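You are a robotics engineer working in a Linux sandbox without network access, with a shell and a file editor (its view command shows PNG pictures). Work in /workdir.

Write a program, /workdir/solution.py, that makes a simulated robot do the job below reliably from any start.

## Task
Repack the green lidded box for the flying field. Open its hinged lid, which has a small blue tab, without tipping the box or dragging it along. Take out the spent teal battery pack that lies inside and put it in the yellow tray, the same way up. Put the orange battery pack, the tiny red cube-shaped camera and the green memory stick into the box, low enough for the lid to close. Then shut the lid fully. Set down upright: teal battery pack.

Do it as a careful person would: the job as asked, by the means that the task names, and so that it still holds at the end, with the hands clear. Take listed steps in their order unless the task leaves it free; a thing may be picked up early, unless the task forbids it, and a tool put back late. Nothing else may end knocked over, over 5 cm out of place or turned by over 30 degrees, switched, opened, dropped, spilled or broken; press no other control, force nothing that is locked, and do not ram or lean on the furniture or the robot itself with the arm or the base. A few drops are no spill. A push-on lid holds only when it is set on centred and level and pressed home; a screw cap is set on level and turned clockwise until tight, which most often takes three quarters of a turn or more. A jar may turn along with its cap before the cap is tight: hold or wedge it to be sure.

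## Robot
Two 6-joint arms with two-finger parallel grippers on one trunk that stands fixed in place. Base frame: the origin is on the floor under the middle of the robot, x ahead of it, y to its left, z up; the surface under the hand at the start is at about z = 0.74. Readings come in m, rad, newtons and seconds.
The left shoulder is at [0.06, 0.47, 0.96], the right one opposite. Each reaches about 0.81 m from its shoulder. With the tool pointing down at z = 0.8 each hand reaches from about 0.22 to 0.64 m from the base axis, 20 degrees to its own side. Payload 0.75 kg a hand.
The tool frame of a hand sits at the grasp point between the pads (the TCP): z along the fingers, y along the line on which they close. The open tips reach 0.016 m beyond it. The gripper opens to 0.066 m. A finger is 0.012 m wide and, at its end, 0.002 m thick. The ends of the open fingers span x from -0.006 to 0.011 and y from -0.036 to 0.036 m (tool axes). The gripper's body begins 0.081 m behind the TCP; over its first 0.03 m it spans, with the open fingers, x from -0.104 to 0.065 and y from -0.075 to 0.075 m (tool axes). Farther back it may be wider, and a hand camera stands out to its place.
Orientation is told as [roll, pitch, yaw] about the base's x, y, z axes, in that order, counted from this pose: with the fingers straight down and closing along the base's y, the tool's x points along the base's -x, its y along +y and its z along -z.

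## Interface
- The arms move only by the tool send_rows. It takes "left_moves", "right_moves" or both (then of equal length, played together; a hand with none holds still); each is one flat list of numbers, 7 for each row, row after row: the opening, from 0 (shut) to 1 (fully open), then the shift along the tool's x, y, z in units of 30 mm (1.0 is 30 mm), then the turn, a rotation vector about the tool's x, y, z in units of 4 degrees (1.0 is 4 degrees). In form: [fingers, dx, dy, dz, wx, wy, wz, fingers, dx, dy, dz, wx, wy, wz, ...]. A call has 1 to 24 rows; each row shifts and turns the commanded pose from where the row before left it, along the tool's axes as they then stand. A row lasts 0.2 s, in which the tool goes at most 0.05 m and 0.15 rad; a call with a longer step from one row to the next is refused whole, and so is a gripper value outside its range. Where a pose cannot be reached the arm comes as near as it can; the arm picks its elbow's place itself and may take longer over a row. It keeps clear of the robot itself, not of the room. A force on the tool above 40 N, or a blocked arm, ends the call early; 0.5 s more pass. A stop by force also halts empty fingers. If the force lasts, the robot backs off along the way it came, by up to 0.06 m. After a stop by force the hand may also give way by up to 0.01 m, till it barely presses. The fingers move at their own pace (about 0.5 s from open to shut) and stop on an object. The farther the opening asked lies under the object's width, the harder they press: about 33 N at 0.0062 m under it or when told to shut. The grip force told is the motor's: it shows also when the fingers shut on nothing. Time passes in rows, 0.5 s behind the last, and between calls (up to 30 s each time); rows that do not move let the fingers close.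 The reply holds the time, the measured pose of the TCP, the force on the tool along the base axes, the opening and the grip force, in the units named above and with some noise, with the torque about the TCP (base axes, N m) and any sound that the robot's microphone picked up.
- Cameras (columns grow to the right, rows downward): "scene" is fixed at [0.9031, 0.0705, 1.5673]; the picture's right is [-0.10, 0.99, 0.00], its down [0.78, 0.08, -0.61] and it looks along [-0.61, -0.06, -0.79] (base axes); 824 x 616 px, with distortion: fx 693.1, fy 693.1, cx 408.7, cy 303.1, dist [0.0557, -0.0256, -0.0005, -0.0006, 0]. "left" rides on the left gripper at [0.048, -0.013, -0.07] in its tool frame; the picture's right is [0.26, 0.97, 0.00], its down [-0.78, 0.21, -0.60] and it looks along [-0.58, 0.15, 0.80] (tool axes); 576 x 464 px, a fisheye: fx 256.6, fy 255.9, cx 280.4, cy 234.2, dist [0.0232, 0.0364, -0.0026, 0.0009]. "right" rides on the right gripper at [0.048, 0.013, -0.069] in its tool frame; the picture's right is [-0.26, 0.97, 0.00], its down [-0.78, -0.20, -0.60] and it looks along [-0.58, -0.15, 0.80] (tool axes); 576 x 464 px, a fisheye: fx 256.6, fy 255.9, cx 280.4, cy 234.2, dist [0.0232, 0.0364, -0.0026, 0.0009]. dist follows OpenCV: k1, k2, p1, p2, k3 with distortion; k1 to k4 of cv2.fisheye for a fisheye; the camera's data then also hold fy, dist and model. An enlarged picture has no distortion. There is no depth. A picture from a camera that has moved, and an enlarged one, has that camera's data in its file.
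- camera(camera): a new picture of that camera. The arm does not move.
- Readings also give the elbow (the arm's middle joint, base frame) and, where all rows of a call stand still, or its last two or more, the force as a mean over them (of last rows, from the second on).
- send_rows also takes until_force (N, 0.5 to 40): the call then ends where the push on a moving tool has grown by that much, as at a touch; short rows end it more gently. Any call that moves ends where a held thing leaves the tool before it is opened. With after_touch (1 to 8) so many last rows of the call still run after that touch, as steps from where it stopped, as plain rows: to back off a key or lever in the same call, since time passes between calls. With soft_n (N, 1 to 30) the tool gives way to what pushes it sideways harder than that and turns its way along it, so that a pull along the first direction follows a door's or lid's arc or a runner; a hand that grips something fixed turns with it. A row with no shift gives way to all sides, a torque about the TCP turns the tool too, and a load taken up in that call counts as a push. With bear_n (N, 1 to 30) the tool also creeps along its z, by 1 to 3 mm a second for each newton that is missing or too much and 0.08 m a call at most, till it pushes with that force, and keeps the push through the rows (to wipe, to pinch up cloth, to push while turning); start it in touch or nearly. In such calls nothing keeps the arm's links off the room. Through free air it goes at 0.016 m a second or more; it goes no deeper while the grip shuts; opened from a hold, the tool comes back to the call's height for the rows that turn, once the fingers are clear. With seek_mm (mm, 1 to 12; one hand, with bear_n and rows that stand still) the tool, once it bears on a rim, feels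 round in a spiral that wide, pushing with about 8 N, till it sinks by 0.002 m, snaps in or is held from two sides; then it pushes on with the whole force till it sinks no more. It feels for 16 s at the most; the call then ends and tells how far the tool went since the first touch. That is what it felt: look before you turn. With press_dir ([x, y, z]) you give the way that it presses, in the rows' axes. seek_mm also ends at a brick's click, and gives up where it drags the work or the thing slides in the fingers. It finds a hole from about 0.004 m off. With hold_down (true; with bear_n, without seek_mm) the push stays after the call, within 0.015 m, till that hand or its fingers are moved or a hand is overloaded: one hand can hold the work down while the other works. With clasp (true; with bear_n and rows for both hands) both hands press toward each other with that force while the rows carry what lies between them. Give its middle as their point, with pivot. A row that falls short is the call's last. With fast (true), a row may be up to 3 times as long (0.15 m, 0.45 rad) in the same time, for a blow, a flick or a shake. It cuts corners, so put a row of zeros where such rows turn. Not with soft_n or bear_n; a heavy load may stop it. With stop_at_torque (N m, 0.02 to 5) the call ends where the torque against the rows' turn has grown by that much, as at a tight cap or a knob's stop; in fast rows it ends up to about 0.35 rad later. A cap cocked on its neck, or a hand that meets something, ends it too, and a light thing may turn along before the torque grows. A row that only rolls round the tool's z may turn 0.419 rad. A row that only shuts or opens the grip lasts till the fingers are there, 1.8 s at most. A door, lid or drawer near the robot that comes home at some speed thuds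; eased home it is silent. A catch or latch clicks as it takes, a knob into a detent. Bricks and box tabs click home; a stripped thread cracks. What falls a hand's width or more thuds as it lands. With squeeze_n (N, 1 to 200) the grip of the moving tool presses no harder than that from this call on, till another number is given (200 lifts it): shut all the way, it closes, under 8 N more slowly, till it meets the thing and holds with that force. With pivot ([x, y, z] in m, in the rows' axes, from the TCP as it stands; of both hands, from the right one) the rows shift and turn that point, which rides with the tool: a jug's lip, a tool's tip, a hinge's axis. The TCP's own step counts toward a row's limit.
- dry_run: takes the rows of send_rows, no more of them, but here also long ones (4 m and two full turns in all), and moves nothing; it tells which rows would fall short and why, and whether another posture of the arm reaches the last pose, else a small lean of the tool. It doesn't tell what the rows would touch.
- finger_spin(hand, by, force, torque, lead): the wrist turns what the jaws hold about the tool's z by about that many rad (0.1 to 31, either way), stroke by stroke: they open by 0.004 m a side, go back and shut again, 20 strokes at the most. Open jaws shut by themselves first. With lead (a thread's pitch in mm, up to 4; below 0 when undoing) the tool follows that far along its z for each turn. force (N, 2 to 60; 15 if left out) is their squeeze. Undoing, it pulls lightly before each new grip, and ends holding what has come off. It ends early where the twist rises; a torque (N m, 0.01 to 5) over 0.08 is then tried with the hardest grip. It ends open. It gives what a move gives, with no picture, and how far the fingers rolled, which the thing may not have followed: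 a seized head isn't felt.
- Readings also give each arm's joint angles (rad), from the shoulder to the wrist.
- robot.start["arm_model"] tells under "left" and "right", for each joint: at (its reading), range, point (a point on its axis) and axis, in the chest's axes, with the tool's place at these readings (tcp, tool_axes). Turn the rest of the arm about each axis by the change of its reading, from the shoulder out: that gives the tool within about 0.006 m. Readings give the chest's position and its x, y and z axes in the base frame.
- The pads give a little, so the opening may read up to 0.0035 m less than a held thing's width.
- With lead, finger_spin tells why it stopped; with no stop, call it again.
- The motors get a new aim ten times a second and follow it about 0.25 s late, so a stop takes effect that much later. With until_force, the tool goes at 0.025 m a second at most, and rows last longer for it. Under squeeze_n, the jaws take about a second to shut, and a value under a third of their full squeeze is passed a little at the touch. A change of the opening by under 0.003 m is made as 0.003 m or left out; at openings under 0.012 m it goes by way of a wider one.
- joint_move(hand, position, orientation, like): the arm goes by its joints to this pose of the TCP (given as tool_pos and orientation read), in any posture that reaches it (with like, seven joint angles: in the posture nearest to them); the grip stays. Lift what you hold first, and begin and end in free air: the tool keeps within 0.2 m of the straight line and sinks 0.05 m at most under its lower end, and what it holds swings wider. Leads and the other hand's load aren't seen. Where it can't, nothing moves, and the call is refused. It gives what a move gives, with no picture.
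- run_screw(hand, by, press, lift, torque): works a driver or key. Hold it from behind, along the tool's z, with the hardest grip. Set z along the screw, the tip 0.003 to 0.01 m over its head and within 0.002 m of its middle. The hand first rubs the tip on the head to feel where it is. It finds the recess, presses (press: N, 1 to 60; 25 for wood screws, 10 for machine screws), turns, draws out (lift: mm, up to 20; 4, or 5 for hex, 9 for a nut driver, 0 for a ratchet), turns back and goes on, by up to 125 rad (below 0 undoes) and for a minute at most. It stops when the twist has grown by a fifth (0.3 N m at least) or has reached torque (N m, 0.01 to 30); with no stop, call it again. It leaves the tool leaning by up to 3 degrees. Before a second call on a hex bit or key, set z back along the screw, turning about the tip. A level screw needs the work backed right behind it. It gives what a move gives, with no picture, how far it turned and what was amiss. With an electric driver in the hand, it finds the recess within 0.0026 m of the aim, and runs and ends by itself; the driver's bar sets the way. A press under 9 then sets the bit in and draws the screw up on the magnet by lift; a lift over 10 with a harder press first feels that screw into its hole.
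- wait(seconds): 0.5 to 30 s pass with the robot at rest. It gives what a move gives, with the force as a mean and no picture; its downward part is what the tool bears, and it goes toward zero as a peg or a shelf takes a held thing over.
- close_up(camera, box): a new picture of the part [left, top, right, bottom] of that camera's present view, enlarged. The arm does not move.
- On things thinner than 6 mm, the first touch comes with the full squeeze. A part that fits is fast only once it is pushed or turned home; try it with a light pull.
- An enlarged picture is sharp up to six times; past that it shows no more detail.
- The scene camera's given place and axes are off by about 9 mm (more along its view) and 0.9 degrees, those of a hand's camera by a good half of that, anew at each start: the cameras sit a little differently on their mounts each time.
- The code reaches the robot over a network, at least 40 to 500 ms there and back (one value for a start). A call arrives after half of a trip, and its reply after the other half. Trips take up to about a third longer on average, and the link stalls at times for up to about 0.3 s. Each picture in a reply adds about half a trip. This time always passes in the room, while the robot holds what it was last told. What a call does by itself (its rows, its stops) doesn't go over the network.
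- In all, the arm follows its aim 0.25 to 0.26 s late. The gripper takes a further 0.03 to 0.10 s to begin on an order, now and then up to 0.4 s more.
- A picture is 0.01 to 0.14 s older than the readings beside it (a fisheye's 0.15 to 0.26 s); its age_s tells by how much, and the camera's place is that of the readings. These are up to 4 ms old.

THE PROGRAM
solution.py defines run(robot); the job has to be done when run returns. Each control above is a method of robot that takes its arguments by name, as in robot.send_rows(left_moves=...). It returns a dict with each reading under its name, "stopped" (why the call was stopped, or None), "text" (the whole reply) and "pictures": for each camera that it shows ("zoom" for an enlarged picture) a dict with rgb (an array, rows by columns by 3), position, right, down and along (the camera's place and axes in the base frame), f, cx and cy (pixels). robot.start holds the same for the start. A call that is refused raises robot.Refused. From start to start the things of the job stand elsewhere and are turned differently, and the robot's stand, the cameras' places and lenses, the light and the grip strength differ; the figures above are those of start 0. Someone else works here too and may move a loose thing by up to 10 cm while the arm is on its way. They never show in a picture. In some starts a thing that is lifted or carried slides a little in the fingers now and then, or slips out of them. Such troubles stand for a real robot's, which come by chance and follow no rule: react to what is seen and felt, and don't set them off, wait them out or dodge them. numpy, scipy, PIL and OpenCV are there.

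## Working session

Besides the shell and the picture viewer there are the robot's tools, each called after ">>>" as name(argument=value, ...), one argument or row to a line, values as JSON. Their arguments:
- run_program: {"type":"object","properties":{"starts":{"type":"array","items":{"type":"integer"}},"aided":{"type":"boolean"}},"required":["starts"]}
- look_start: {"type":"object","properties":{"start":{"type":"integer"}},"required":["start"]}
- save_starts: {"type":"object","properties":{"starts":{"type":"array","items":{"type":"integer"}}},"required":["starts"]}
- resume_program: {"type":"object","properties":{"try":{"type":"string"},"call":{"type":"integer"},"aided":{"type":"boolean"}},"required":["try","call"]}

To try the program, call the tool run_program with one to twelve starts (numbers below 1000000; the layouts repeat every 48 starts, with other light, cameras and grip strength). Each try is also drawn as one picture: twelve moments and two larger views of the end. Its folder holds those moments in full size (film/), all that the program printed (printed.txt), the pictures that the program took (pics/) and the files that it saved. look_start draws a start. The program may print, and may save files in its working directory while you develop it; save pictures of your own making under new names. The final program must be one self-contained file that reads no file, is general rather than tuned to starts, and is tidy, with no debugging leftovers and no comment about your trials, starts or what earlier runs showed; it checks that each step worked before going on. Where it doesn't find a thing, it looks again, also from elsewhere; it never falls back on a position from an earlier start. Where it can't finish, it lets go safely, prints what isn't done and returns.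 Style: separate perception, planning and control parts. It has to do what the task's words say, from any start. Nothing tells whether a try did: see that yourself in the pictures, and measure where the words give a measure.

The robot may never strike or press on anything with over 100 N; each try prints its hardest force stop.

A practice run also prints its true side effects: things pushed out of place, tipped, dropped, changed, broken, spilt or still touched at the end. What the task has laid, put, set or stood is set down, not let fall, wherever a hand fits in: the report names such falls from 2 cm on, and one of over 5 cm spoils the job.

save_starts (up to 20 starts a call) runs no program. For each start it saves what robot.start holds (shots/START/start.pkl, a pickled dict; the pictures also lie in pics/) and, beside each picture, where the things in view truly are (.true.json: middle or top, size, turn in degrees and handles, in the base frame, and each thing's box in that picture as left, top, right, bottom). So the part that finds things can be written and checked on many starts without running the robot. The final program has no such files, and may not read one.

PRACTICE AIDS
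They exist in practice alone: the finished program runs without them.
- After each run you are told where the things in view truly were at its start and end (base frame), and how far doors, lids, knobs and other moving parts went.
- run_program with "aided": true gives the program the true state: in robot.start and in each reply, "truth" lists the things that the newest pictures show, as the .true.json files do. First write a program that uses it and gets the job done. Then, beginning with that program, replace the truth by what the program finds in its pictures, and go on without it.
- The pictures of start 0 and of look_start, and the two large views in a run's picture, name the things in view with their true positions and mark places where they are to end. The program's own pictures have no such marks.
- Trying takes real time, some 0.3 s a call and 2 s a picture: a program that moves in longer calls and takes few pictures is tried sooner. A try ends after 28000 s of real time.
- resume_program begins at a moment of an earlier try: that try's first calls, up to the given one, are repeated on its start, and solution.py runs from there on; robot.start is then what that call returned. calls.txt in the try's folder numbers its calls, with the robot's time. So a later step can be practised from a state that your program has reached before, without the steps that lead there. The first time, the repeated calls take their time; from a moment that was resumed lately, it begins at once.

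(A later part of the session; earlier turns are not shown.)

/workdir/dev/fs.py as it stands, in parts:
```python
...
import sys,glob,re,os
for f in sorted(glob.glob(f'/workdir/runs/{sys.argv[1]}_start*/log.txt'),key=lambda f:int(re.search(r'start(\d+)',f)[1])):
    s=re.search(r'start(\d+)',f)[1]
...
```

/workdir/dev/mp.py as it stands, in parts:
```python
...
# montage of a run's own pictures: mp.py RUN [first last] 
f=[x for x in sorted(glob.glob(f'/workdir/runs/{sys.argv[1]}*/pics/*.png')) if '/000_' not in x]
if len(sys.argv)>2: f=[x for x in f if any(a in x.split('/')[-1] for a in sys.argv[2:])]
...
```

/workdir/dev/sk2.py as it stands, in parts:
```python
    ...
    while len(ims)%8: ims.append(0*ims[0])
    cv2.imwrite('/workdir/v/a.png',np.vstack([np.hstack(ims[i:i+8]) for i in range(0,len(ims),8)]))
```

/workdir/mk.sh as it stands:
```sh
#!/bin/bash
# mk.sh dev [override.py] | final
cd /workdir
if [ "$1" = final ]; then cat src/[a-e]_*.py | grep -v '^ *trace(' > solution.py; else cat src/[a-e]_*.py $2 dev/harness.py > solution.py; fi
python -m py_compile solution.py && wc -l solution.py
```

>>> run_program(
  starts=[100,101,102,103,104,105,106,107,108,109,110,111],
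)

```text
start 100: the program ran to its end; ended at 511 s after 232 calls; force stops 0; side effects: none; picture: runs/046_start100/film.png
truly, at the start (base frame, m): battery safe lid middle [0.524, -0.001, 0.813], turned to -0.0 degrees (shut 0.0, open 115.0); yellow reject tray middle [0.311, -0.219, 0.75], turned 36.0 degrees; battery pack middle [0.306, -0.013, 0.759], turned -178.0 degrees; battery safe middle [0.524, 0.0, 0.775], turned 0.0 degrees; mini camera middle [0.386, 0.117, 0.749], turned 48.0 degrees; memory stick middle [0.312, 0.17, 0.744], turned 154.0 degrees; capacitor middle [0.279, 0.332, 0.751], turned 45.0 degrees; paper cup middle [0.401, 0.395, 0.786], turned 133.0 degrees
truly, at the end (base frame, m): battery safe lid middle [0.52, 0.007, 0.813], turned to -0.0 degrees (shut 0.0, open 115.0); battery pack middle [0.312, -0.218, 0.766], turned -161.0 degrees; yellow reject tray middle [0.311, -0.219, 0.75], turned 36.0 degrees; battery pack middle [0.542, 0.024, 0.763], turned -146.0 degrees; battery safe middle [0.52, 0.007, 0.775], turned 3.0 degrees; mini camera middle [0.487, -0.052, 0.753], turned 88.0 degrees; memory stick middle [0.47, -0.009, 0.748], turned 153.0 degrees; paper cup middle [0.401, 0.395, 0.786], turned 133.0 degrees; capacitor middle [0.337, 0.453, 0.751], turned 96.0 degrees; capacitor middle [0.279, 0.332, 0.751], turned 45.0 degrees; half-built quadcopter middle [0.563, 0.484, 0.758], turned 63.0 degrees
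truly, parts that move: battery safe lid turns from 0 (shut) to 115 (open) degrees: -0 at the start, -0 to 105.6 on the way, -0 at the end
The box is repacked and shut.

start 101: the program ran to its end; ended at 550 s after 257 calls; force stops 0; side effects: none; picture: runs/046_start101/film.png
truly, at the start (base frame, m): battery safe lid middle [0.51, -0.099, 0.813], turned to -0.0 degrees (shut 0.0, open 115.0); yellow reject tray middle [0.318, -0.273, 0.75], turned 129.0 degrees; battery pack middle [0.297, -0.104, 0.759], turned -23.0 degrees; battery safe middle [0.51, -0.098, 0.775], turned 0.0 degrees; mini camera middle [0.448, 0.1, 0.749], turned -25.0 degrees; memory stick middle [0.308, -0.037, 0.744], turned 39.0 degrees; capacitor middle [0.329, 0.282, 0.751], turned 45.0 degrees
truly, at the end (base frame, m): battery safe lid middle [0.508, -0.096, 0.813], turned to -0.0 degrees (shut 0.0, open 115.0); battery pack middle [0.317, -0.271, 0.766], turned -51.0 degrees; yellow reject tray middle [0.318, -0.273, 0.75], turned 129.0 degrees; battery safe middle [0.508, -0.096, 0.775], turned 1.0 degrees; mini camera middle [0.487, -0.063, 0.753], turned -53.0 degrees; memory stick middle [0.456, -0.115, 0.748], turned 1.0 degrees; paper cup middle [0.451, 0.345, 0.786], turned 133.0 degrees; capacitor middle [0.387, 0.403, 0.751], turned 96.0 degrees; capacitor middle [0.329, 0.282, 0.751], turned 45.0 degrees; speed controller middle [0.494, 0.568, 0.743], turned 31.0 degrees; power lead middle [0.389, 0.612, 0.744], turned -82.0 degrees; half-built quadcopter middle [0.613, 0.434, 0.758], turned 63.0 degrees
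truly, parts that move: battery safe lid turns from 0 (shut) to 115 (open) degrees: -0 at the start, -0 to 105.8 on the way, -0 at the end
The box is repacked and shut.

start 102: the program ran to its end; ended at 474 s after 245 calls; force stops 0; side effects: none; picture: runs/046_start102/film.png
truly, at the start (base frame, m): battery safe lid middle [0.495, -0.001, 0.813], turned to -0.0 degrees (shut 0.0, open 115.0); yellow reject tray middle [0.342, -0.204, 0.75], turned 154.0 degrees; battery pack middle [0.28, -0.07, 0.759], turned 92.0 degrees; battery safe middle [0.495, 0.0, 0.775], turned 0.0 degrees; mini camera middle [0.344, 0.134, 0.749], turned -88.0 degrees; memory stick middle [0.33, -0.014, 0.744], turned 92.0 degrees; capacitor middle [0.279, 0.332, 0.751], turned 45.0 degrees
truly, at the end (base frame, m): battery safe lid middle [0.491, 0.004, 0.813], turned to -0.0 degrees (shut 0.0, open 115.0); battery pack middle [0.343, -0.203, 0.766], turned 152.0 degrees; yellow reject tray middle [0.342, -0.204, 0.75], turned 154.0 degrees; battery pack middle [0.531, 0.021, 0.763], turned 35.0 degrees; battery safe middle [0.491, 0.005, 0.775], turned 4.0 degrees; mini camera middle [0.442, -0.018, 0.753], turned -87.0 degrees; memory stick middle [0.43, 0.043, 0.748], turned 94.0 degrees; paper cup middle [0.401, 0.395, 0.786], turned 133.0 degrees; half-built quadcopter middle [0.563, 0.484, 0.758], turned 63.0 degrees
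truly, parts that move: battery safe lid turns from 0 (shut) to 115 (open) degrees: -0 at the start, -0 to 105.3 on the way, -0 at the end
The box is repacked and shut.

start 103: the program ran to its end; ended at 472 s after 229 calls; force stops 0; side effects: none; picture: runs/046_start103/film.png
truly, at the start (base frame, m): battery safe lid middle [0.498, -0.001, 0.813], turned to -0.0 degrees (shut 0.0, open 115.0); yellow reject tray middle [0.423, -0.228, 0.75], turned -54.0 degrees; battery pack middle [0.281, -0.141, 0.759], turned -59.0 degrees; battery safe middle [0.498, 0.0, 0.775], turned 0.0 degrees; mini camera middle [0.337, 0.248, 0.749], turned 16.0 degrees; memory stick middle [0.298, 0.109, 0.744], turned -56.0 degrees; capacitor middle [0.279, 0.332, 0.751], turned 45.0 degrees
truly, at the end (base frame, m): battery safe lid middle [0.492, 0.006, 0.813], turned to -0.0 degrees (shut 0.0, open 115.0); battery pack middle [0.423, -0.226, 0.766], turned -56.0 degrees; yellow reject tray middle [0.424, -0.227, 0.75], turned -54.0 degrees; battery pack middle [0.537, 0.026, 0.763], turned -147.0 degrees; battery safe middle [0.492, 0.007, 0.775], turned 3.0 degrees; mini camera middle [0.443, -0.032, 0.753], turned -87.0 degrees; paper cup middle [0.401, 0.395, 0.786], turned 133.0 degrees; capacitor middle [0.279, 0.332, 0.751], turned 45.0 degrees; half-built quadcopter middle [0.563, 0.484, 0.758], turned 63.0 degrees
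truly, parts that move: battery safe lid turns from 0 (shut) to 115 (open) degrees: -0 at the start, -0 to 105.2 on the way, -0 at the end
The box is repacked and shut.

start 104: the program ran to its end; ended at 454 s after 241 calls; force stops 0; side effects: none; picture: runs/046_start104/film.png
truly, at the start (base frame, m): battery safe lid middle [0.543, -0.051, 0.813], turned to -0.0 degrees (shut 0.0, open 115.0); yellow reject tray middle [0.495, -0.272, 0.75], turned -108.0 degrees; battery pack middle [0.336, -0.097, 0.759], turned -51.0 degrees; battery safe middle [0.543, -0.05, 0.775], turned 0.0 degrees; mini camera middle [0.325, 0.044, 0.749], turned -21.0 degrees; memory stick middle [0.251, 0.02, 0.744], turned -56.0 degrees; capacitor middle [0.279, 0.282, 0.751], turned 45.0 degrees; paper cup middle [0.401, 0.345, 0.786], turned 133.0 degrees
truly, at the end (base frame, m): battery safe lid middle [0.539, -0.044, 0.813], turned to -0.0 degrees (shut 0.0, open 115.0); battery pack middle [0.496, -0.272, 0.766], turned 68.0 degrees; yellow reject tray middle [0.495, -0.272, 0.75], turned -108.0 degrees; battery pack middle [0.583, -0.039, 0.763], turned 19.0 degrees; battery safe middle [0.539, -0.043, 0.775], turned 3.0 degrees; mini camera middle [0.508, -0.013, 0.753], turned -27.0 degrees; memory stick middle [0.492, -0.063, 0.748], turned -177.0 degrees; paper cup middle [0.401, 0.345, 0.786], turned 133.0 degrees; capacitor middle [0.337, 0.403, 0.751], turned 96.0 degrees; capacitor middle [0.279, 0.282, 0.751], turned 45.0 degrees; half-built quadcopter middle [0.563, 0.434, 0.758], turned 63.0 degrees
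truly, parts that move: battery safe lid turns from 0 (shut) to 115 (open) degrees: -0 at the start, -0 to 104.1 on the way, -0 at the end
The box is repacked and shut.

start 105: the program ran to its end; ended at 466 s after 234 calls; force stops 0; side effects: none; picture: runs/046_start105/film.png
truly, at the start (base frame, m): battery safe lid middle [0.46, 0.08, 0.813], turned to -0.0 degrees (shut 0.0, open 115.0); yellow reject tray middle [0.32, -0.148, 0.75], turned 86.0 degrees; battery pack middle [0.303, 0.034, 0.759], turned 87.0 degrees; battery safe middle [0.46, 0.081, 0.775], turned 0.0 degrees; mini camera middle [0.306, 0.213, 0.749], turned -132.0 degrees; memory stick middle [0.263, 0.259, 0.744], turned -85.0 degrees; capacitor middle [0.279, 0.332, 0.751], turned 45.0 degrees; paper cup middle [0.401, 0.395, 0.786], turned 133.0 degrees
truly, at the end (base frame, m): battery safe lid middle [0.456, 0.084, 0.813], turned to -0.0 degrees (shut 0.0, open 115.0); battery pack middle [0.319, -0.144, 0.766], turned -72.0 degrees; yellow reject tray middle [0.321, -0.148, 0.75], turned 86.0 degrees; battery pack middle [0.518, 0.108, 0.763], turned 51.0 degrees; battery safe middle [0.456, 0.085, 0.775], turned 4.0 degrees; mini camera middle [0.448, 0.127, 0.753], turned -115.0 degrees; memory stick middle [0.374, 0.079, 0.748], turned -176.0 degrees; paper cup middle [0.401, 0.395, 0.786], turned 133.0 degrees; capacitor middle [0.279, 0.332, 0.751], turned 45.0 degrees; half-built quadcopter middle [0.563, 0.484, 0.758], turned 63.0 degrees
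truly, parts that move: battery safe lid turns from 0 (shut) to 115 (open) degrees: -0 at the start, -0 to 106.4 on the way, -0 at the end
The box is repacked and shut.

start 106: the program ran to its end; ended at 581 s after 262 calls; force stops 0; side effects: none; picture: runs/046_start106/film.png
truly, at the start (base frame, m): battery safe lid middle [0.562, -0.051, 0.813], turned to -0.0 degrees (shut 0.0, open 115.0); yellow reject tray middle [0.402, -0.248, 0.75], turned 88.0 degrees; battery pack middle [0.315, -0.07, 0.759], turned 20.0 degrees; battery safe middle [0.562, -0.05, 0.775], turned 0.0 degrees; mini camera middle [0.296, 0.207, 0.749], turned -93.0 degrees; memory stick middle [0.316, -0.125, 0.744], turned 172.0 degrees; capacitor middle [0.279, 0.282, 0.751], turned 45.0 degrees; paper cup middle [0.401, 0.345, 0.786], turned 133.0 degrees
truly, at the end (base frame, m): battery safe lid middle [0.556, -0.05, 0.813], turned to -0.0 degrees (shut 0.0, open 115.0); battery pack middle [0.402, -0.245, 0.766], turned -83.0 degrees; yellow reject tray middle [0.403, -0.248, 0.75], turned 89.0 degrees; battery safe middle [0.556, -0.05, 0.775], turned 3.0 degrees; mini camera middle [0.514, -0.042, 0.753], turned 163.0 degrees; memory stick middle [0.535, -0.087, 0.748], turned 177.0 degrees; paper cup middle [0.401, 0.345, 0.786], turned 133.0 degrees; capacitor middle [0.279, 0.282, 0.751], turned 45.0 degrees; half-built quadcopter middle [0.563, 0.434, 0.758], turned 63.0 degrees; speed controller middle [0.444, 0.568, 0.743], turned 31.0 degrees; power lead middle [0.34, 0.612, 0.744], turned -82.0 degrees
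truly, parts that move: battery safe lid turns from 0 (shut) to 115 (open) degrees: -0 at the start, -0 to 106.1 on the way, -0 at the end
The box is repacked and shut.

start 107: the program ran to its end; ended at 519 s after 219 calls; force stops 0; side effects: none; picture: runs/046_start107/film.png
truly, at the start (base frame, m): battery safe lid middle [0.54, -0.051, 0.813], turned to -0.0 degrees (shut 0.0, open 115.0); yellow reject tray middle [0.433, -0.236, 0.75], turned 125.0 degrees; battery pack middle [0.272, -0.127, 0.759], turned -138.0 degrees; battery safe middle [0.54, -0.05, 0.775], turned 0.0 degrees; mini camera middle [0.298, 0.08, 0.749], turned -102.0 degrees; memory stick middle [0.326, 0.001, 0.744], turned 7.0 degrees; capacitor middle [0.279, 0.282, 0.751], turned 45.0 degrees; paper cup middle [0.401, 0.345, 0.786], turned 133.0 degrees
truly, at the end (base frame, m): battery safe lid middle [0.539, -0.046, 0.813], turned to -0.0 degrees (shut 0.0, open 115.0); battery pack middle [0.437, -0.234, 0.766], turned -55.0 degrees; yellow reject tray middle [0.436, -0.235, 0.75], turned 125.0 degrees; battery pack middle [0.581, -0.025, 0.763], turned 40.0 degrees; battery safe middle [0.539, -0.045, 0.775], turned 4.0 degrees; memory stick middle [0.485, -0.065, 0.748], turned 3.0 degrees; paper cup middle [0.401, 0.345, 0.786], turned 133.0 degrees; capacitor middle [0.279, 0.282, 0.751], turned 45.0 degrees; half-built quadcopter middle [0.563, 0.434, 0.758], turned 63.0 degrees; speed controller middle [0.444, 0.568, 0.743], turned 31.0 degrees; power lead middle [0.339, 0.612, 0.744], turned -82.0 degrees
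truly, parts that move: battery safe lid turns from 0 (shut) to 115 (open) degrees: -0 at the start, -0 to 105.8 on the way, -0 at the end
The box is repacked and shut.

start 108: the program ran to its end; ended at 535 s after 268 calls; force stops 0; side effects: none; picture: runs/046_start108/film.png
truly, at the start (base frame, m): battery safe lid middle [0.51, -0.02, 0.813], turned to -0.0 degrees (shut 0.0, open 115.0); yellow reject tray middle [0.31, -0.193, 0.75], turned 111.0 degrees; battery pack middle [0.299, -0.052, 0.759], turned 145.0 degrees; battery safe middle [0.51, -0.019, 0.775], turned 0.0 degrees; mini camera middle [0.416, 0.1, 0.749], turned 16.0 degrees; memory stick middle [0.328, 0.112, 0.744], turned -123.0 degrees; capacitor middle [0.329, 0.282, 0.751], turned 45.0 degrees; paper cup middle [0.451, 0.345, 0.786], turned 133.0 degrees
truly, at the end (base frame, m): battery safe lid middle [0.505, -0.013, 0.813], turned to -0.0 degrees (shut 0.0, open 115.0); battery pack middle [0.31, -0.189, 0.766], turned -73.0 degrees; yellow reject tray middle [0.31, -0.193, 0.75], turned 111.0 degrees; battery pack middle [0.548, 0.006, 0.763], turned -147.0 degrees; battery safe middle [0.505, -0.012, 0.775], turned 3.0 degrees; mini camera middle [0.483, -0.051, 0.753], turned 78.0 degrees; paper cup middle [0.451, 0.345, 0.786], turned 133.0 degrees; capacitor middle [0.387, 0.403, 0.751], turned 96.0 degrees; capacitor middle [0.329, 0.282, 0.751], turned 45.0 degrees; half-built quadcopter middle [0.613, 0.434, 0.758], turned 63.0 degrees
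truly, parts that move: battery safe lid turns from 0 (shut) to 115 (open) degrees: -0 at the start, -0 to 105.3 on the way, -0 at the end
Setback: the teal pack is not where it was
Setback: the teal pack is not where it was
The box is repacked and shut.

start 109: the program ran to its end; ended at 427 s after 223 calls; force stops 0; side effects: none; picture: runs/046_start109/film.png
truly, at the start (base frame, m): battery safe lid middle [0.51, -0.049, 0.813], turned to -0.0 degrees (shut 0.0, open 115.0); yellow reject tray middle [0.463, -0.291, 0.75], turned 93.0 degrees; battery pack middle [0.319, -0.105, 0.759], turned -105.0 degrees; battery safe middle [0.51, -0.048, 0.775], turned 0.0 degrees; mini camera middle [0.34, 0.08, 0.749], turned -8.0 degrees; memory stick middle [0.345, -0.017, 0.744], turned -24.0 degrees; capacitor middle [0.329, 0.232, 0.751], turned 45.0 degrees; paper cup middle [0.451, 0.295, 0.786], turned 133.0 degrees; capacitor middle [0.387, 0.353, 0.751], turned 96.0 degrees
truly, at the end (base frame, m): battery safe lid middle [0.508, -0.04, 0.813], turned to -0.0 degrees (shut 0.0, open 115.0); battery pack middle [0.464, -0.288, 0.766], turned -87.0 degrees; yellow reject tray middle [0.463, -0.291, 0.75], turned 93.0 degrees; battery pack middle [0.565, -0.021, 0.763], turned -153.0 degrees; battery safe middle [0.508, -0.039, 0.775], turned 1.0 degrees; mini camera middle [0.514, -0.079, 0.753], turned -86.0 degrees; memory stick middle [0.498, -0.018, 0.748], turned 46.0 degrees; paper cup middle [0.451, 0.295, 0.786], turned 133.0 degrees; capacitor middle [0.329, 0.232, 0.751], turned 45.0 degrees; power lead middle [0.389, 0.562, 0.744], turned -82.0 degrees; speed controller middle [0.494, 0.518, 0.743], turned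 31.0 degrees; half-built quadcopter middle [0.613, 0.384, 0.758], turned 63.0 degrees
truly, parts that move: battery safe lid turns from 0 (shut) to 115 (open) degrees: -0 at the start, -0 to 106.1 on the way, -0 at the end
The box is repacked and shut.

start 110: the program ran to its end; ended at 598 s after 257 calls; force stops 0; side effects: none; picture: runs/046_start110/film.png
truly, at the start (base frame, m): battery safe lid middle [0.46, -0.02, 0.813], turned to -0.0 degrees (shut 0.0, open 115.0); yellow reject tray middle [0.339, -0.214, 0.75], turned -156.0 degrees; battery pack middle [0.263, -0.045, 0.759], turned 159.0 degrees; battery safe middle [0.46, -0.019, 0.775], turned 0.0 degrees; mini camera middle [0.33, 0.101, 0.749], turned 11.0 degrees; memory stick middle [0.236, 0.062, 0.744], turned -106.0 degrees; capacitor middle [0.279, 0.282, 0.751], turned 45.0 degrees; paper cup middle [0.401, 0.345, 0.786], turned 133.0 degrees
truly, at the end (base frame, m): battery safe lid middle [0.454, -0.009, 0.813], turned to -0.0 degrees (shut 0.0, open 115.0); battery pack middle [0.34, -0.213, 0.766], turned -6.0 degrees; yellow reject tray middle [0.341, -0.212, 0.75], turned -156.0 degrees; battery pack middle [0.513, 0.009, 0.763], turned 75.0 degrees; battery safe middle [0.454, -0.008, 0.775], turned 2.0 degrees; mini camera middle [0.433, -0.043, 0.753], turned 77.0 degrees; memory stick middle [0.415, 0.021, 0.748], turned -132.0 degrees; paper cup middle [0.401, 0.345, 0.786], turned 133.0 degrees; capacitor middle [0.279, 0.282, 0.751], turned 45.0 degrees; half-built quadcopter middle [0.563, 0.434, 0.758], turned 63.0 degrees
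truly, parts that move: battery safe lid turns from 0 (shut) to 115 (open) degrees: -0 at the start, -0 to 105.2 on the way, -0 at the end
The box is repacked and shut.

start 111: the program ran to its end; ended at 749 s after 335 calls; force stops 0; side effects: none; picture: runs/046_start111/film.png
truly, at the start (base frame, m): battery safe lid middle [0.428, -0.051, 0.813], turned to -0.0 degrees (shut 0.0, open 115.0); yellow reject tray middle [0.347, -0.251, 0.75], turned 129.0 degrees; battery pack middle [0.24, -0.114, 0.759], turned -114.0 degrees; battery safe middle [0.428, -0.05, 0.775], turned 0.0 degrees; mini camera middle [0.359, 0.087, 0.749], turned -179.0 degrees; memory stick middle [0.266, 0.038, 0.744], turned 19.0 degrees; capacitor middle [0.279, 0.282, 0.751], turned 45.0 degrees; paper cup middle [0.401, 0.345, 0.786], turned 133.0 degrees
truly, at the end (base frame, m): battery safe lid middle [0.425, -0.046, 0.813], turned to -0.0 degrees (shut 0.0, open 115.0); battery pack middle [0.348, -0.251, 0.766], turned -59.0 degrees; yellow reject tray middle [0.347, -0.251, 0.75], turned 129.0 degrees; battery pack middle [0.484, -0.043, 0.763], turned -169.0 degrees; battery safe middle [0.425, -0.046, 0.775], turned 3.0 degrees; mini camera middle [0.39, -0.064, 0.753], turned -102.0 degrees; paper cup middle [0.401, 0.345, 0.786], turned 133.0 degrees; capacitor middle [0.279, 0.282, 0.751], turned 45.0 degrees; half-built quadcopter middle [0.563, 0.434, 0.758], turned 63.0 degrees
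truly, parts that move: battery safe lid turns from 0 (shut) to 115 (open) degrees: -0 at the start, -0 to 104.3 on the way, -0 at the end
The box is repacked and shut.
```

```bash
cd /workdir && cp solution.py /tmp/final_046.py && cp -r src /tmp/src_046 && ls runs/046_start101 runs/046_start101/film; ls runs/046_start101/pics | tail -20; tail -5 runs/046_start101/calls.txt | cut -c1-200
```

```text
runs/046_start101:
calls.txt
film
film.png
pics
printed.txt
solution.py

runs/046_start101/film:
00_0s.png
01_24s.png
02_67s.png
03_90s.png
04_114s.png
05_144s.png
06_199s.png
07_253s.png
08_312s.png
09_393s.png
10_499s.png
11_550s.png
227_right.json
227_right.png
238_right.json
238_right.png
243_right.json
243_right.png
250_right.json
250_right.png
258_right.json
258_right.png
267_right.json
267_right.png
271_scene.json
271_scene.png
282_scene.json
282_scene.png
297_right.json
297_right.png
299_scene.json
299_scene.png
253 541.9 s send_rows
254 542.9 s send_rows
255 543.3 s camera
256 549.2 s send_rows
257 549.6 s camera
```

View /workdir/runs/046_start101/film.png

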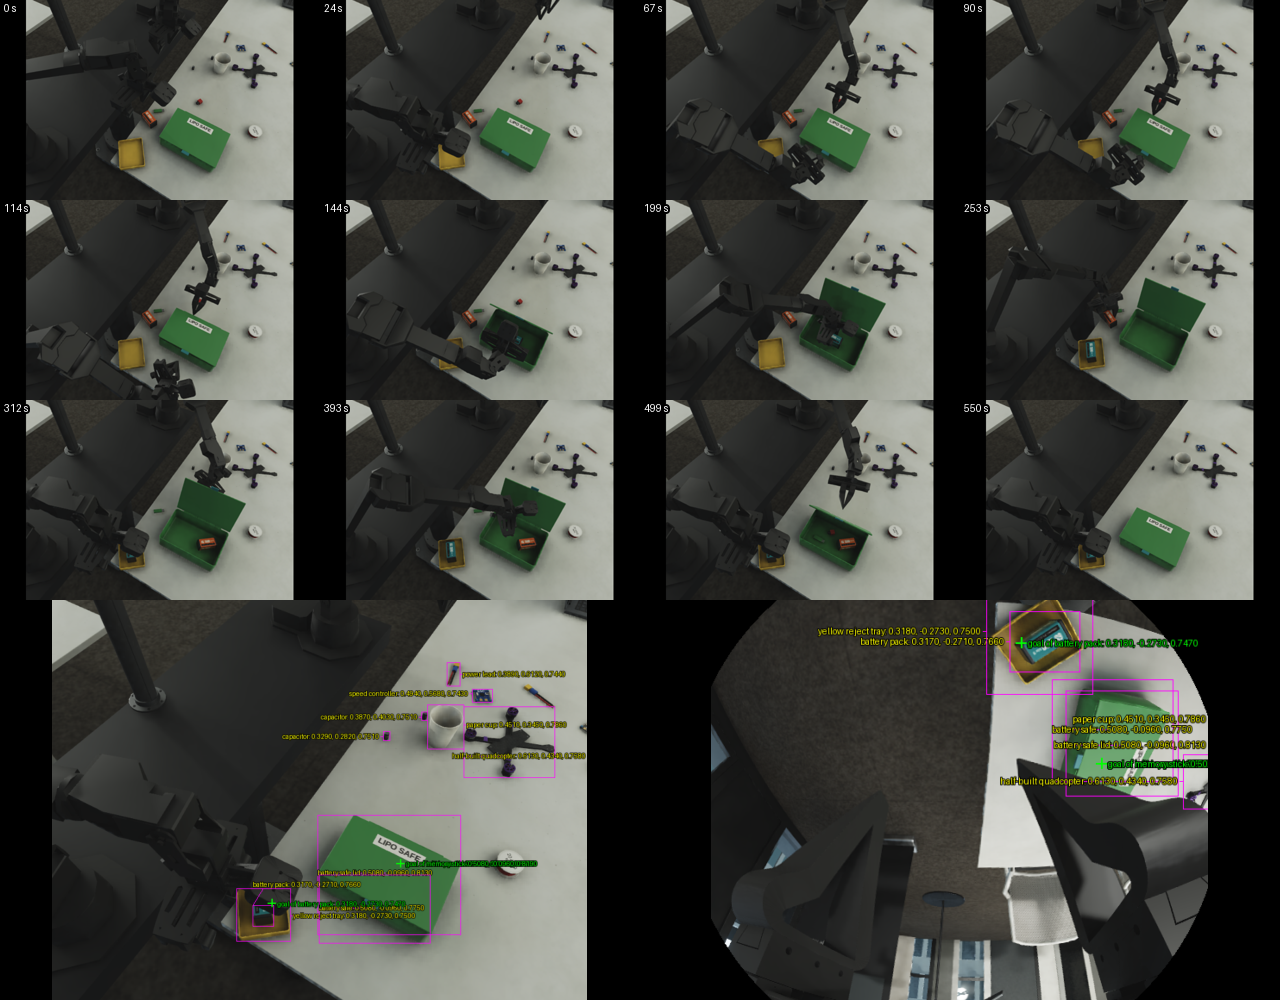

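```bash
cd /workdir && cat > dev/vf.py <<'EOF'
# contents check of final-build runs: vf.py RUN [starts]  -> v/a.png: last hand picture into the open box + film frame 10
import sys,glob,re,json,cv2,numpy as np
tiles=[]
for d in sorted(glob.glob(f'/workdir/runs/{sys.argv[1]}_start*'),key=lambda f:int(f.split('start')[1])):
    s=d.split('start')[1]
    if sys.argv[2:] and s not in sys.argv[2:]: continue
    P=sorted(glob.glob(d+'/pics/*.png'))
    sc=[p for p in P if 'scene' in p]
    # the overview before the lid is shut: last scene picture that directly follows a hand picture and is followed by a scene picture
    idx=[i for i in range(1,len(P)-1) if 'scene' in P[i] and 'scene' not in P[i-1] and 'scene' in P[i+1]]
    i=idx[-1] if idx else len(P)-3
    hand=cv2.imread(P[i-1])[20:380,108:468]; 
    scene=cv2.imread(P[i]); hsv=cv2.cvtColor(cv2.GaussianBlur(scene,(0,0),2),cv2.COLOR_BGR2HSV); m=(hsv[...,0]>45)&(hsv[...,0]<85)&(hsv[...,1]>90)&(hsv[...,2]>35)
    y,x=np.median(np.argwhere(m),0).astype(int); x=np.clip(x-25,130,824-130); y=np.clip(y,130,616-130)
    scene=cv2.resize(scene[y-130:y+130,x-130:x+130],(300,300),interpolation=cv2.INTER_CUBIC); hand=cv2.resize(hand,(300,300),interpolation=cv2.INTER_AREA)
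    t=(255*(np.hstack([hand,scene])/255)**0.6).astype('uint8'); cv2.putText(t,s,(4,20),0,.7,(0,255,255),2); tiles.append(t)
while len(tiles)%3: tiles.append(0*tiles[0])
cv2.imwrite('/workdir/v/a.png',np.vstack([np.hstack(tiles[i:i+3]) for i in range(0,len(tiles),3)]))
EOF
python dev/vf.py 046
```

```text
(no output)
```

View /workdir/v/a.png

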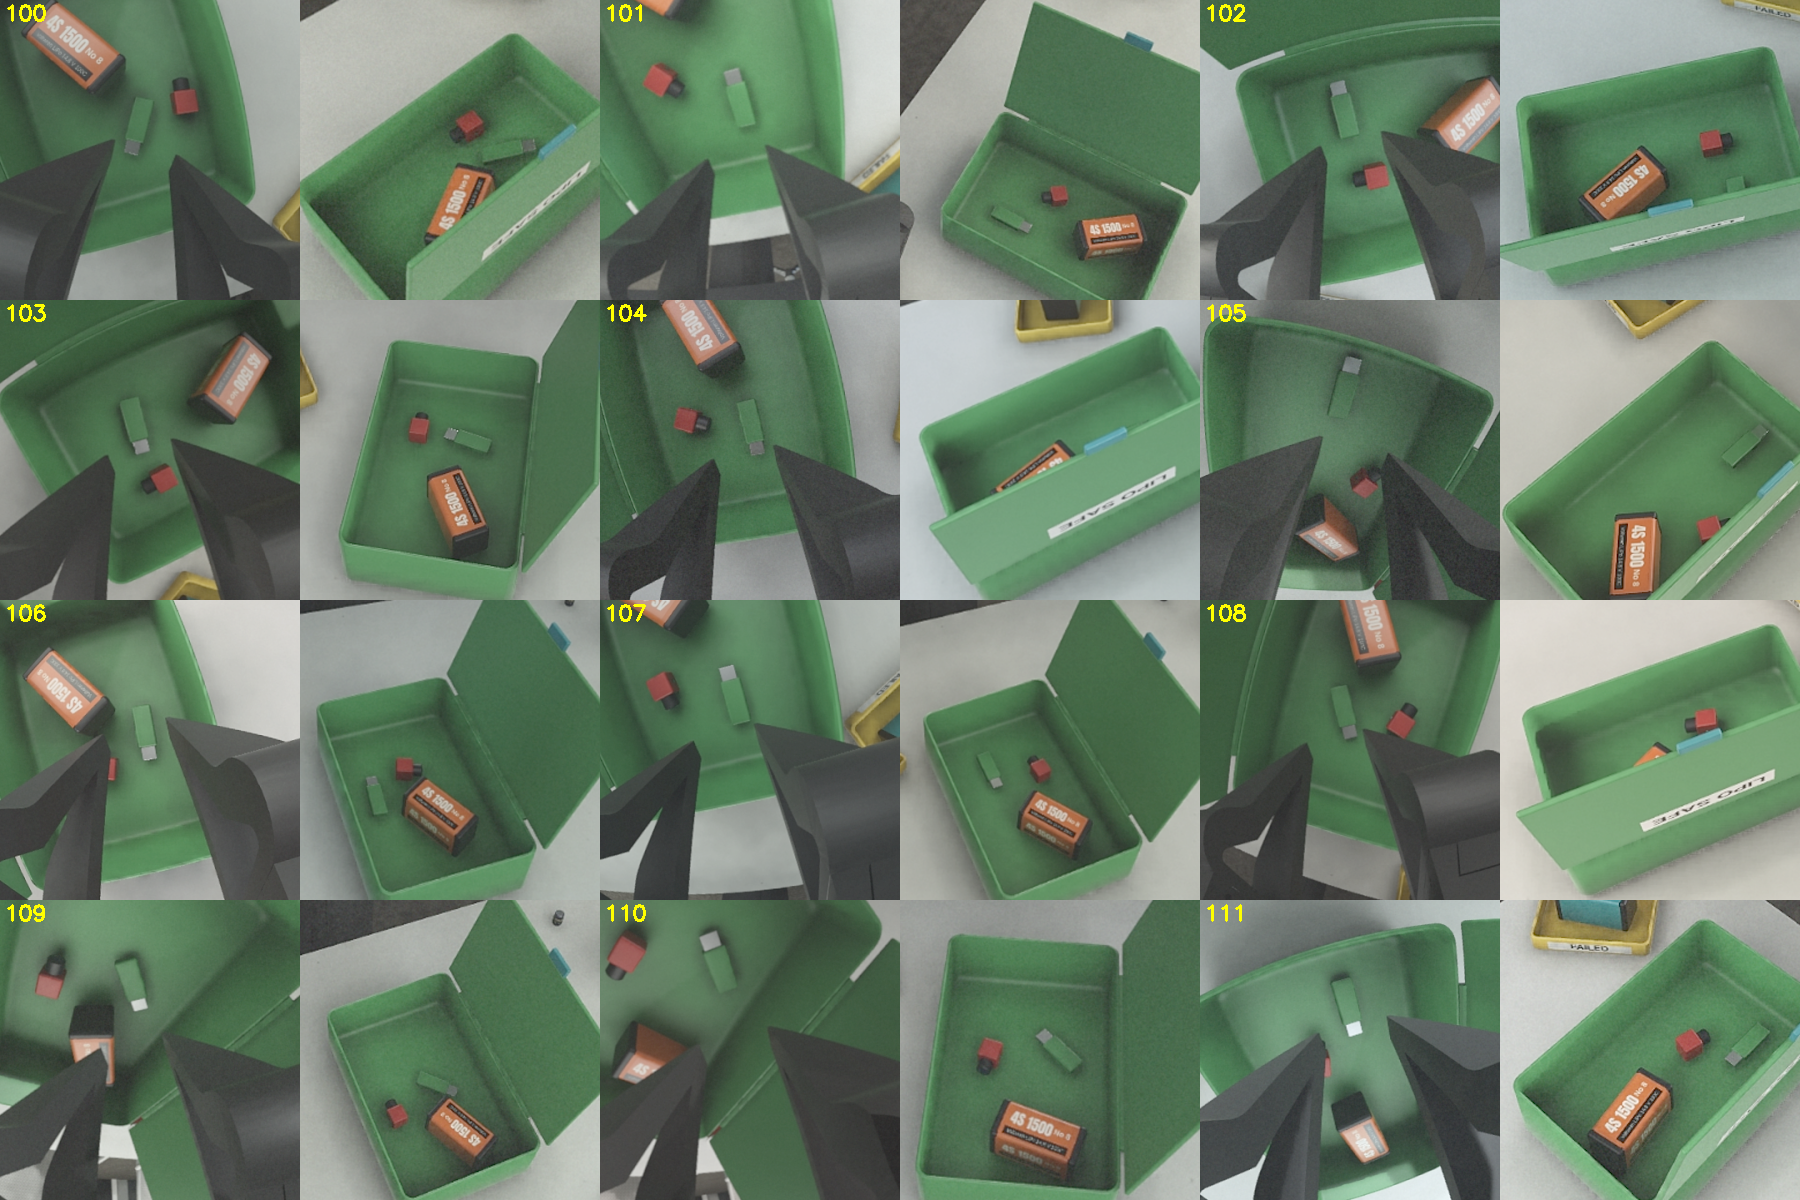

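```bash
cd /workdir && ls runs/046_start108/pics/*.png | sed 's/.*\///' | tr '\n' ' '; grep -n camera runs/046_start108/calls.txt | awk '{printf "%s(%s) ",$1,$2}' | sed 's/[0-9]*://g'; cat mont.py
```

```text
000_left.png 000_right.png 000_scene.png 008_left.png 012_left.png 019_right.png 022_right.png 026_right.png 030_right.png 036_right.png 039_right.png 050_left.png 055_left.png 065_right.png 068_right.png 070_right.png 072_right.png 074_right.png 093_right.png 106_scene.png 118_scene.png 121_scene.png 124_right.png 128_right.png 131_scene.png 134_right.png 138_right.png 141_scene.png 144_right.png 147_right.png 155_right.png 163_right.png 175_right.png 178_right.png 184_right.png 192_right.png 204_right.png 211_left.png 216_left.png 227_left.png 240_left.png 247_right.png 255_right.png 262_right.png 272_right.png 275_scene.png 282_scene.png 285_scene.png 303_right.png 305_scene.png 7(12.6) 10(17.8) 15(32.3) 18(35.7) 21(40.3) 24(46.1) 28(67.5) 31(71.8) 40(83.6) 44(88.8) 53(97.0) 55(98.0) 57(99.0) 59(99.9) 61(100.8) 77(116.0) 87(143.3) 96(173.2) 99(181.8) 102(188.0) 105(193.4) 108(201.5) 111(207.7) 114(213.0) 117(221.2) 120(227.4) 123(232.8) 130(239.8) 137(257.6) 148(270.9) 151(276.6) 156(281.0) 163(295.8) 174(313.8) 180(331.3) 185(336.2) 195(368.3) 207(386.2) 213(408.1) 220(414.7) 227(431.9) 236(445.7) 239(454.4) 246(477.0) 249(485.0) 266(529.1) 268(534.9) import pickle,numpy as np,cv2
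for k in range(4):
    ims=[]
    for s in range(k*12,k*12+12):
        d=pickle.load(open(f'shots/{s}/start.pkl','rb'))
        im=d['pictures']['scene']['rgb'][:,:,::-1].copy()
        im=cv2.resize(im,(618,462),interpolation=cv2.INTER_AREA)
        cv2.putText(im,str(s),(5,25),0,0.9,(0,255,255),2)
        ims.append(im)
    cv2.imwrite(f'v/m{k}.png',np.vstack([np.hstack(ims[i*3:i*3+3]) for i in range(4)]))
```

```bash
cd /workdir && python - <<'EOF'
import cv2,numpy as np
d='runs/046_start108/pics/'
F=['121_scene','124_right','128_right','131_scene','134_right','138_right','141_scene','144_right','147_right']
ims=[]
for f in F:
    im=cv2.imread(d+f+'.png'); im=cv2.resize(im,(576,464)); cv2.putText(im,f,(5,22),0,.7,(0,255,255),2); ims.append(im)
cv2.imwrite('v/a.png',np.vstack([np.hstack(ims[i:i+3]) for i in (0,3,6)]))
EOF
```

```text
(no output)
```

View /workdir/v/a.png

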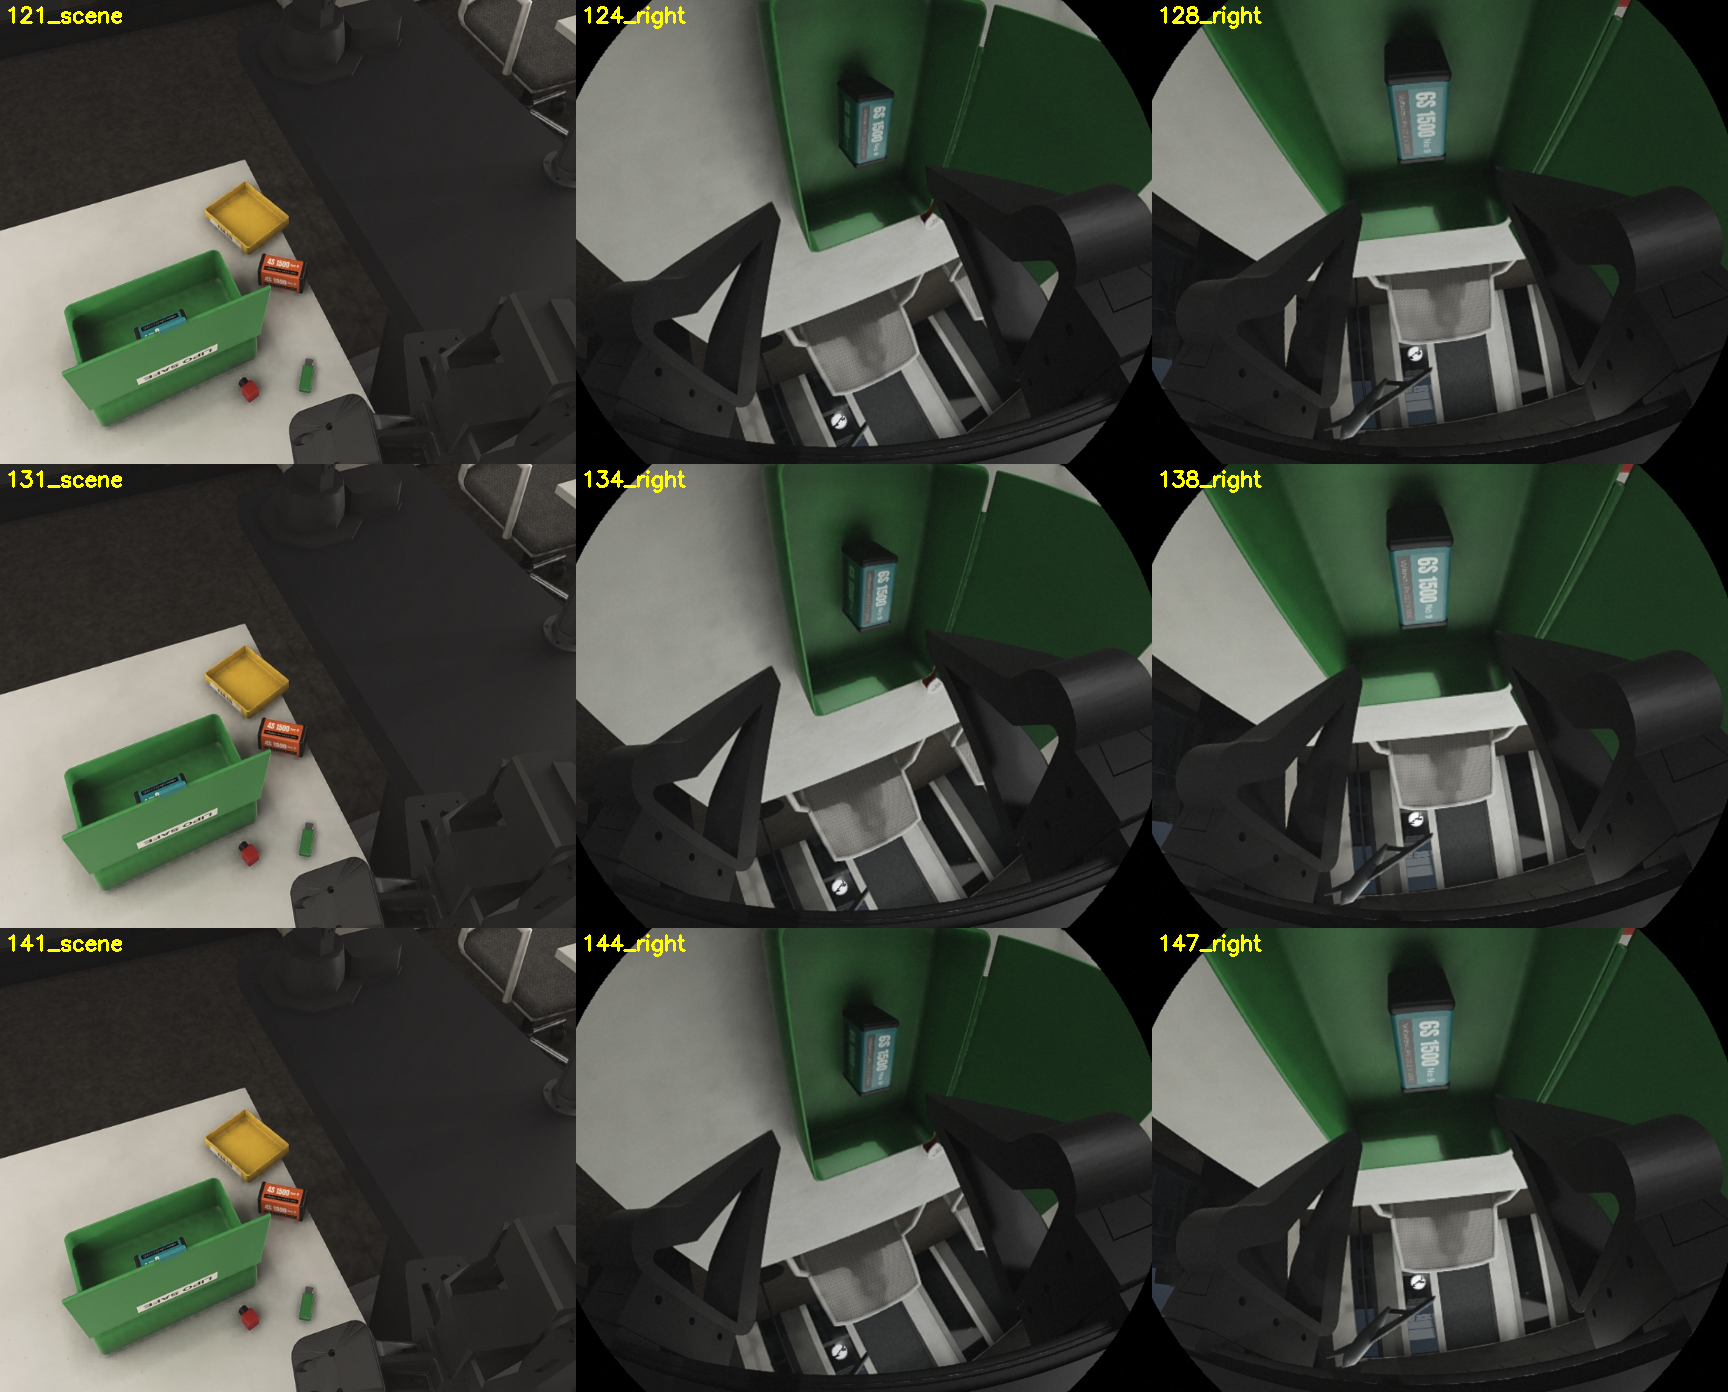

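```bash
cd /workdir && ./mk.sh dev && cat dev/fd.py
```

```text
2340 solution.py
from rp import *
import io,contextlib
ims=[]
for arg in sys.argv[1:]:
    run,call,name=arg.split(':'); call=int(call)
    oj=View.judge; ot=World.take_in; cur=[0]
    def judge(s,fit,patch,free):
        oj(s,fit,patch,free)
        if cur[0]==call and fit.placed.shape is SHAPES[name]: print('   fit',fit.placed.pose[:2]*1e3,np.degrees(fit.placed.pose[2]).round(),'score %.2f agree %.2f filled %.2f whole %.2f strain %.1f'%(fit.score,fit.agreement,fit.filled,fit.whole,fit.strain),'sd',np.sqrt(np.diag(fit.spread)[6:9])*1e3)
    def take(s,n,fit,view,anew=False):
        r=ot(s,n,fit,view,anew)
        if cur[0]==call and n==name: print('   take',fit.placed.pose[:2]*1e3,anew,r)
        return r
    View.judge=judge; World.take_in=take
    def hook(w,n,a,k,c):
        cur[0]=c
        if c==call and name in w: print('   known',w[name].pose[:2]*1e3,np.degrees(w[name].pose[2]).round())
    replay(run+'/',[call],quiet=True,hook=hook); View.judge=oj; World.take_in=ot
    ims.append(cv2.imread('/workdir/v/a.png'))
cv2.imwrite('/workdir/v/a.png',np.hstack(ims))
```

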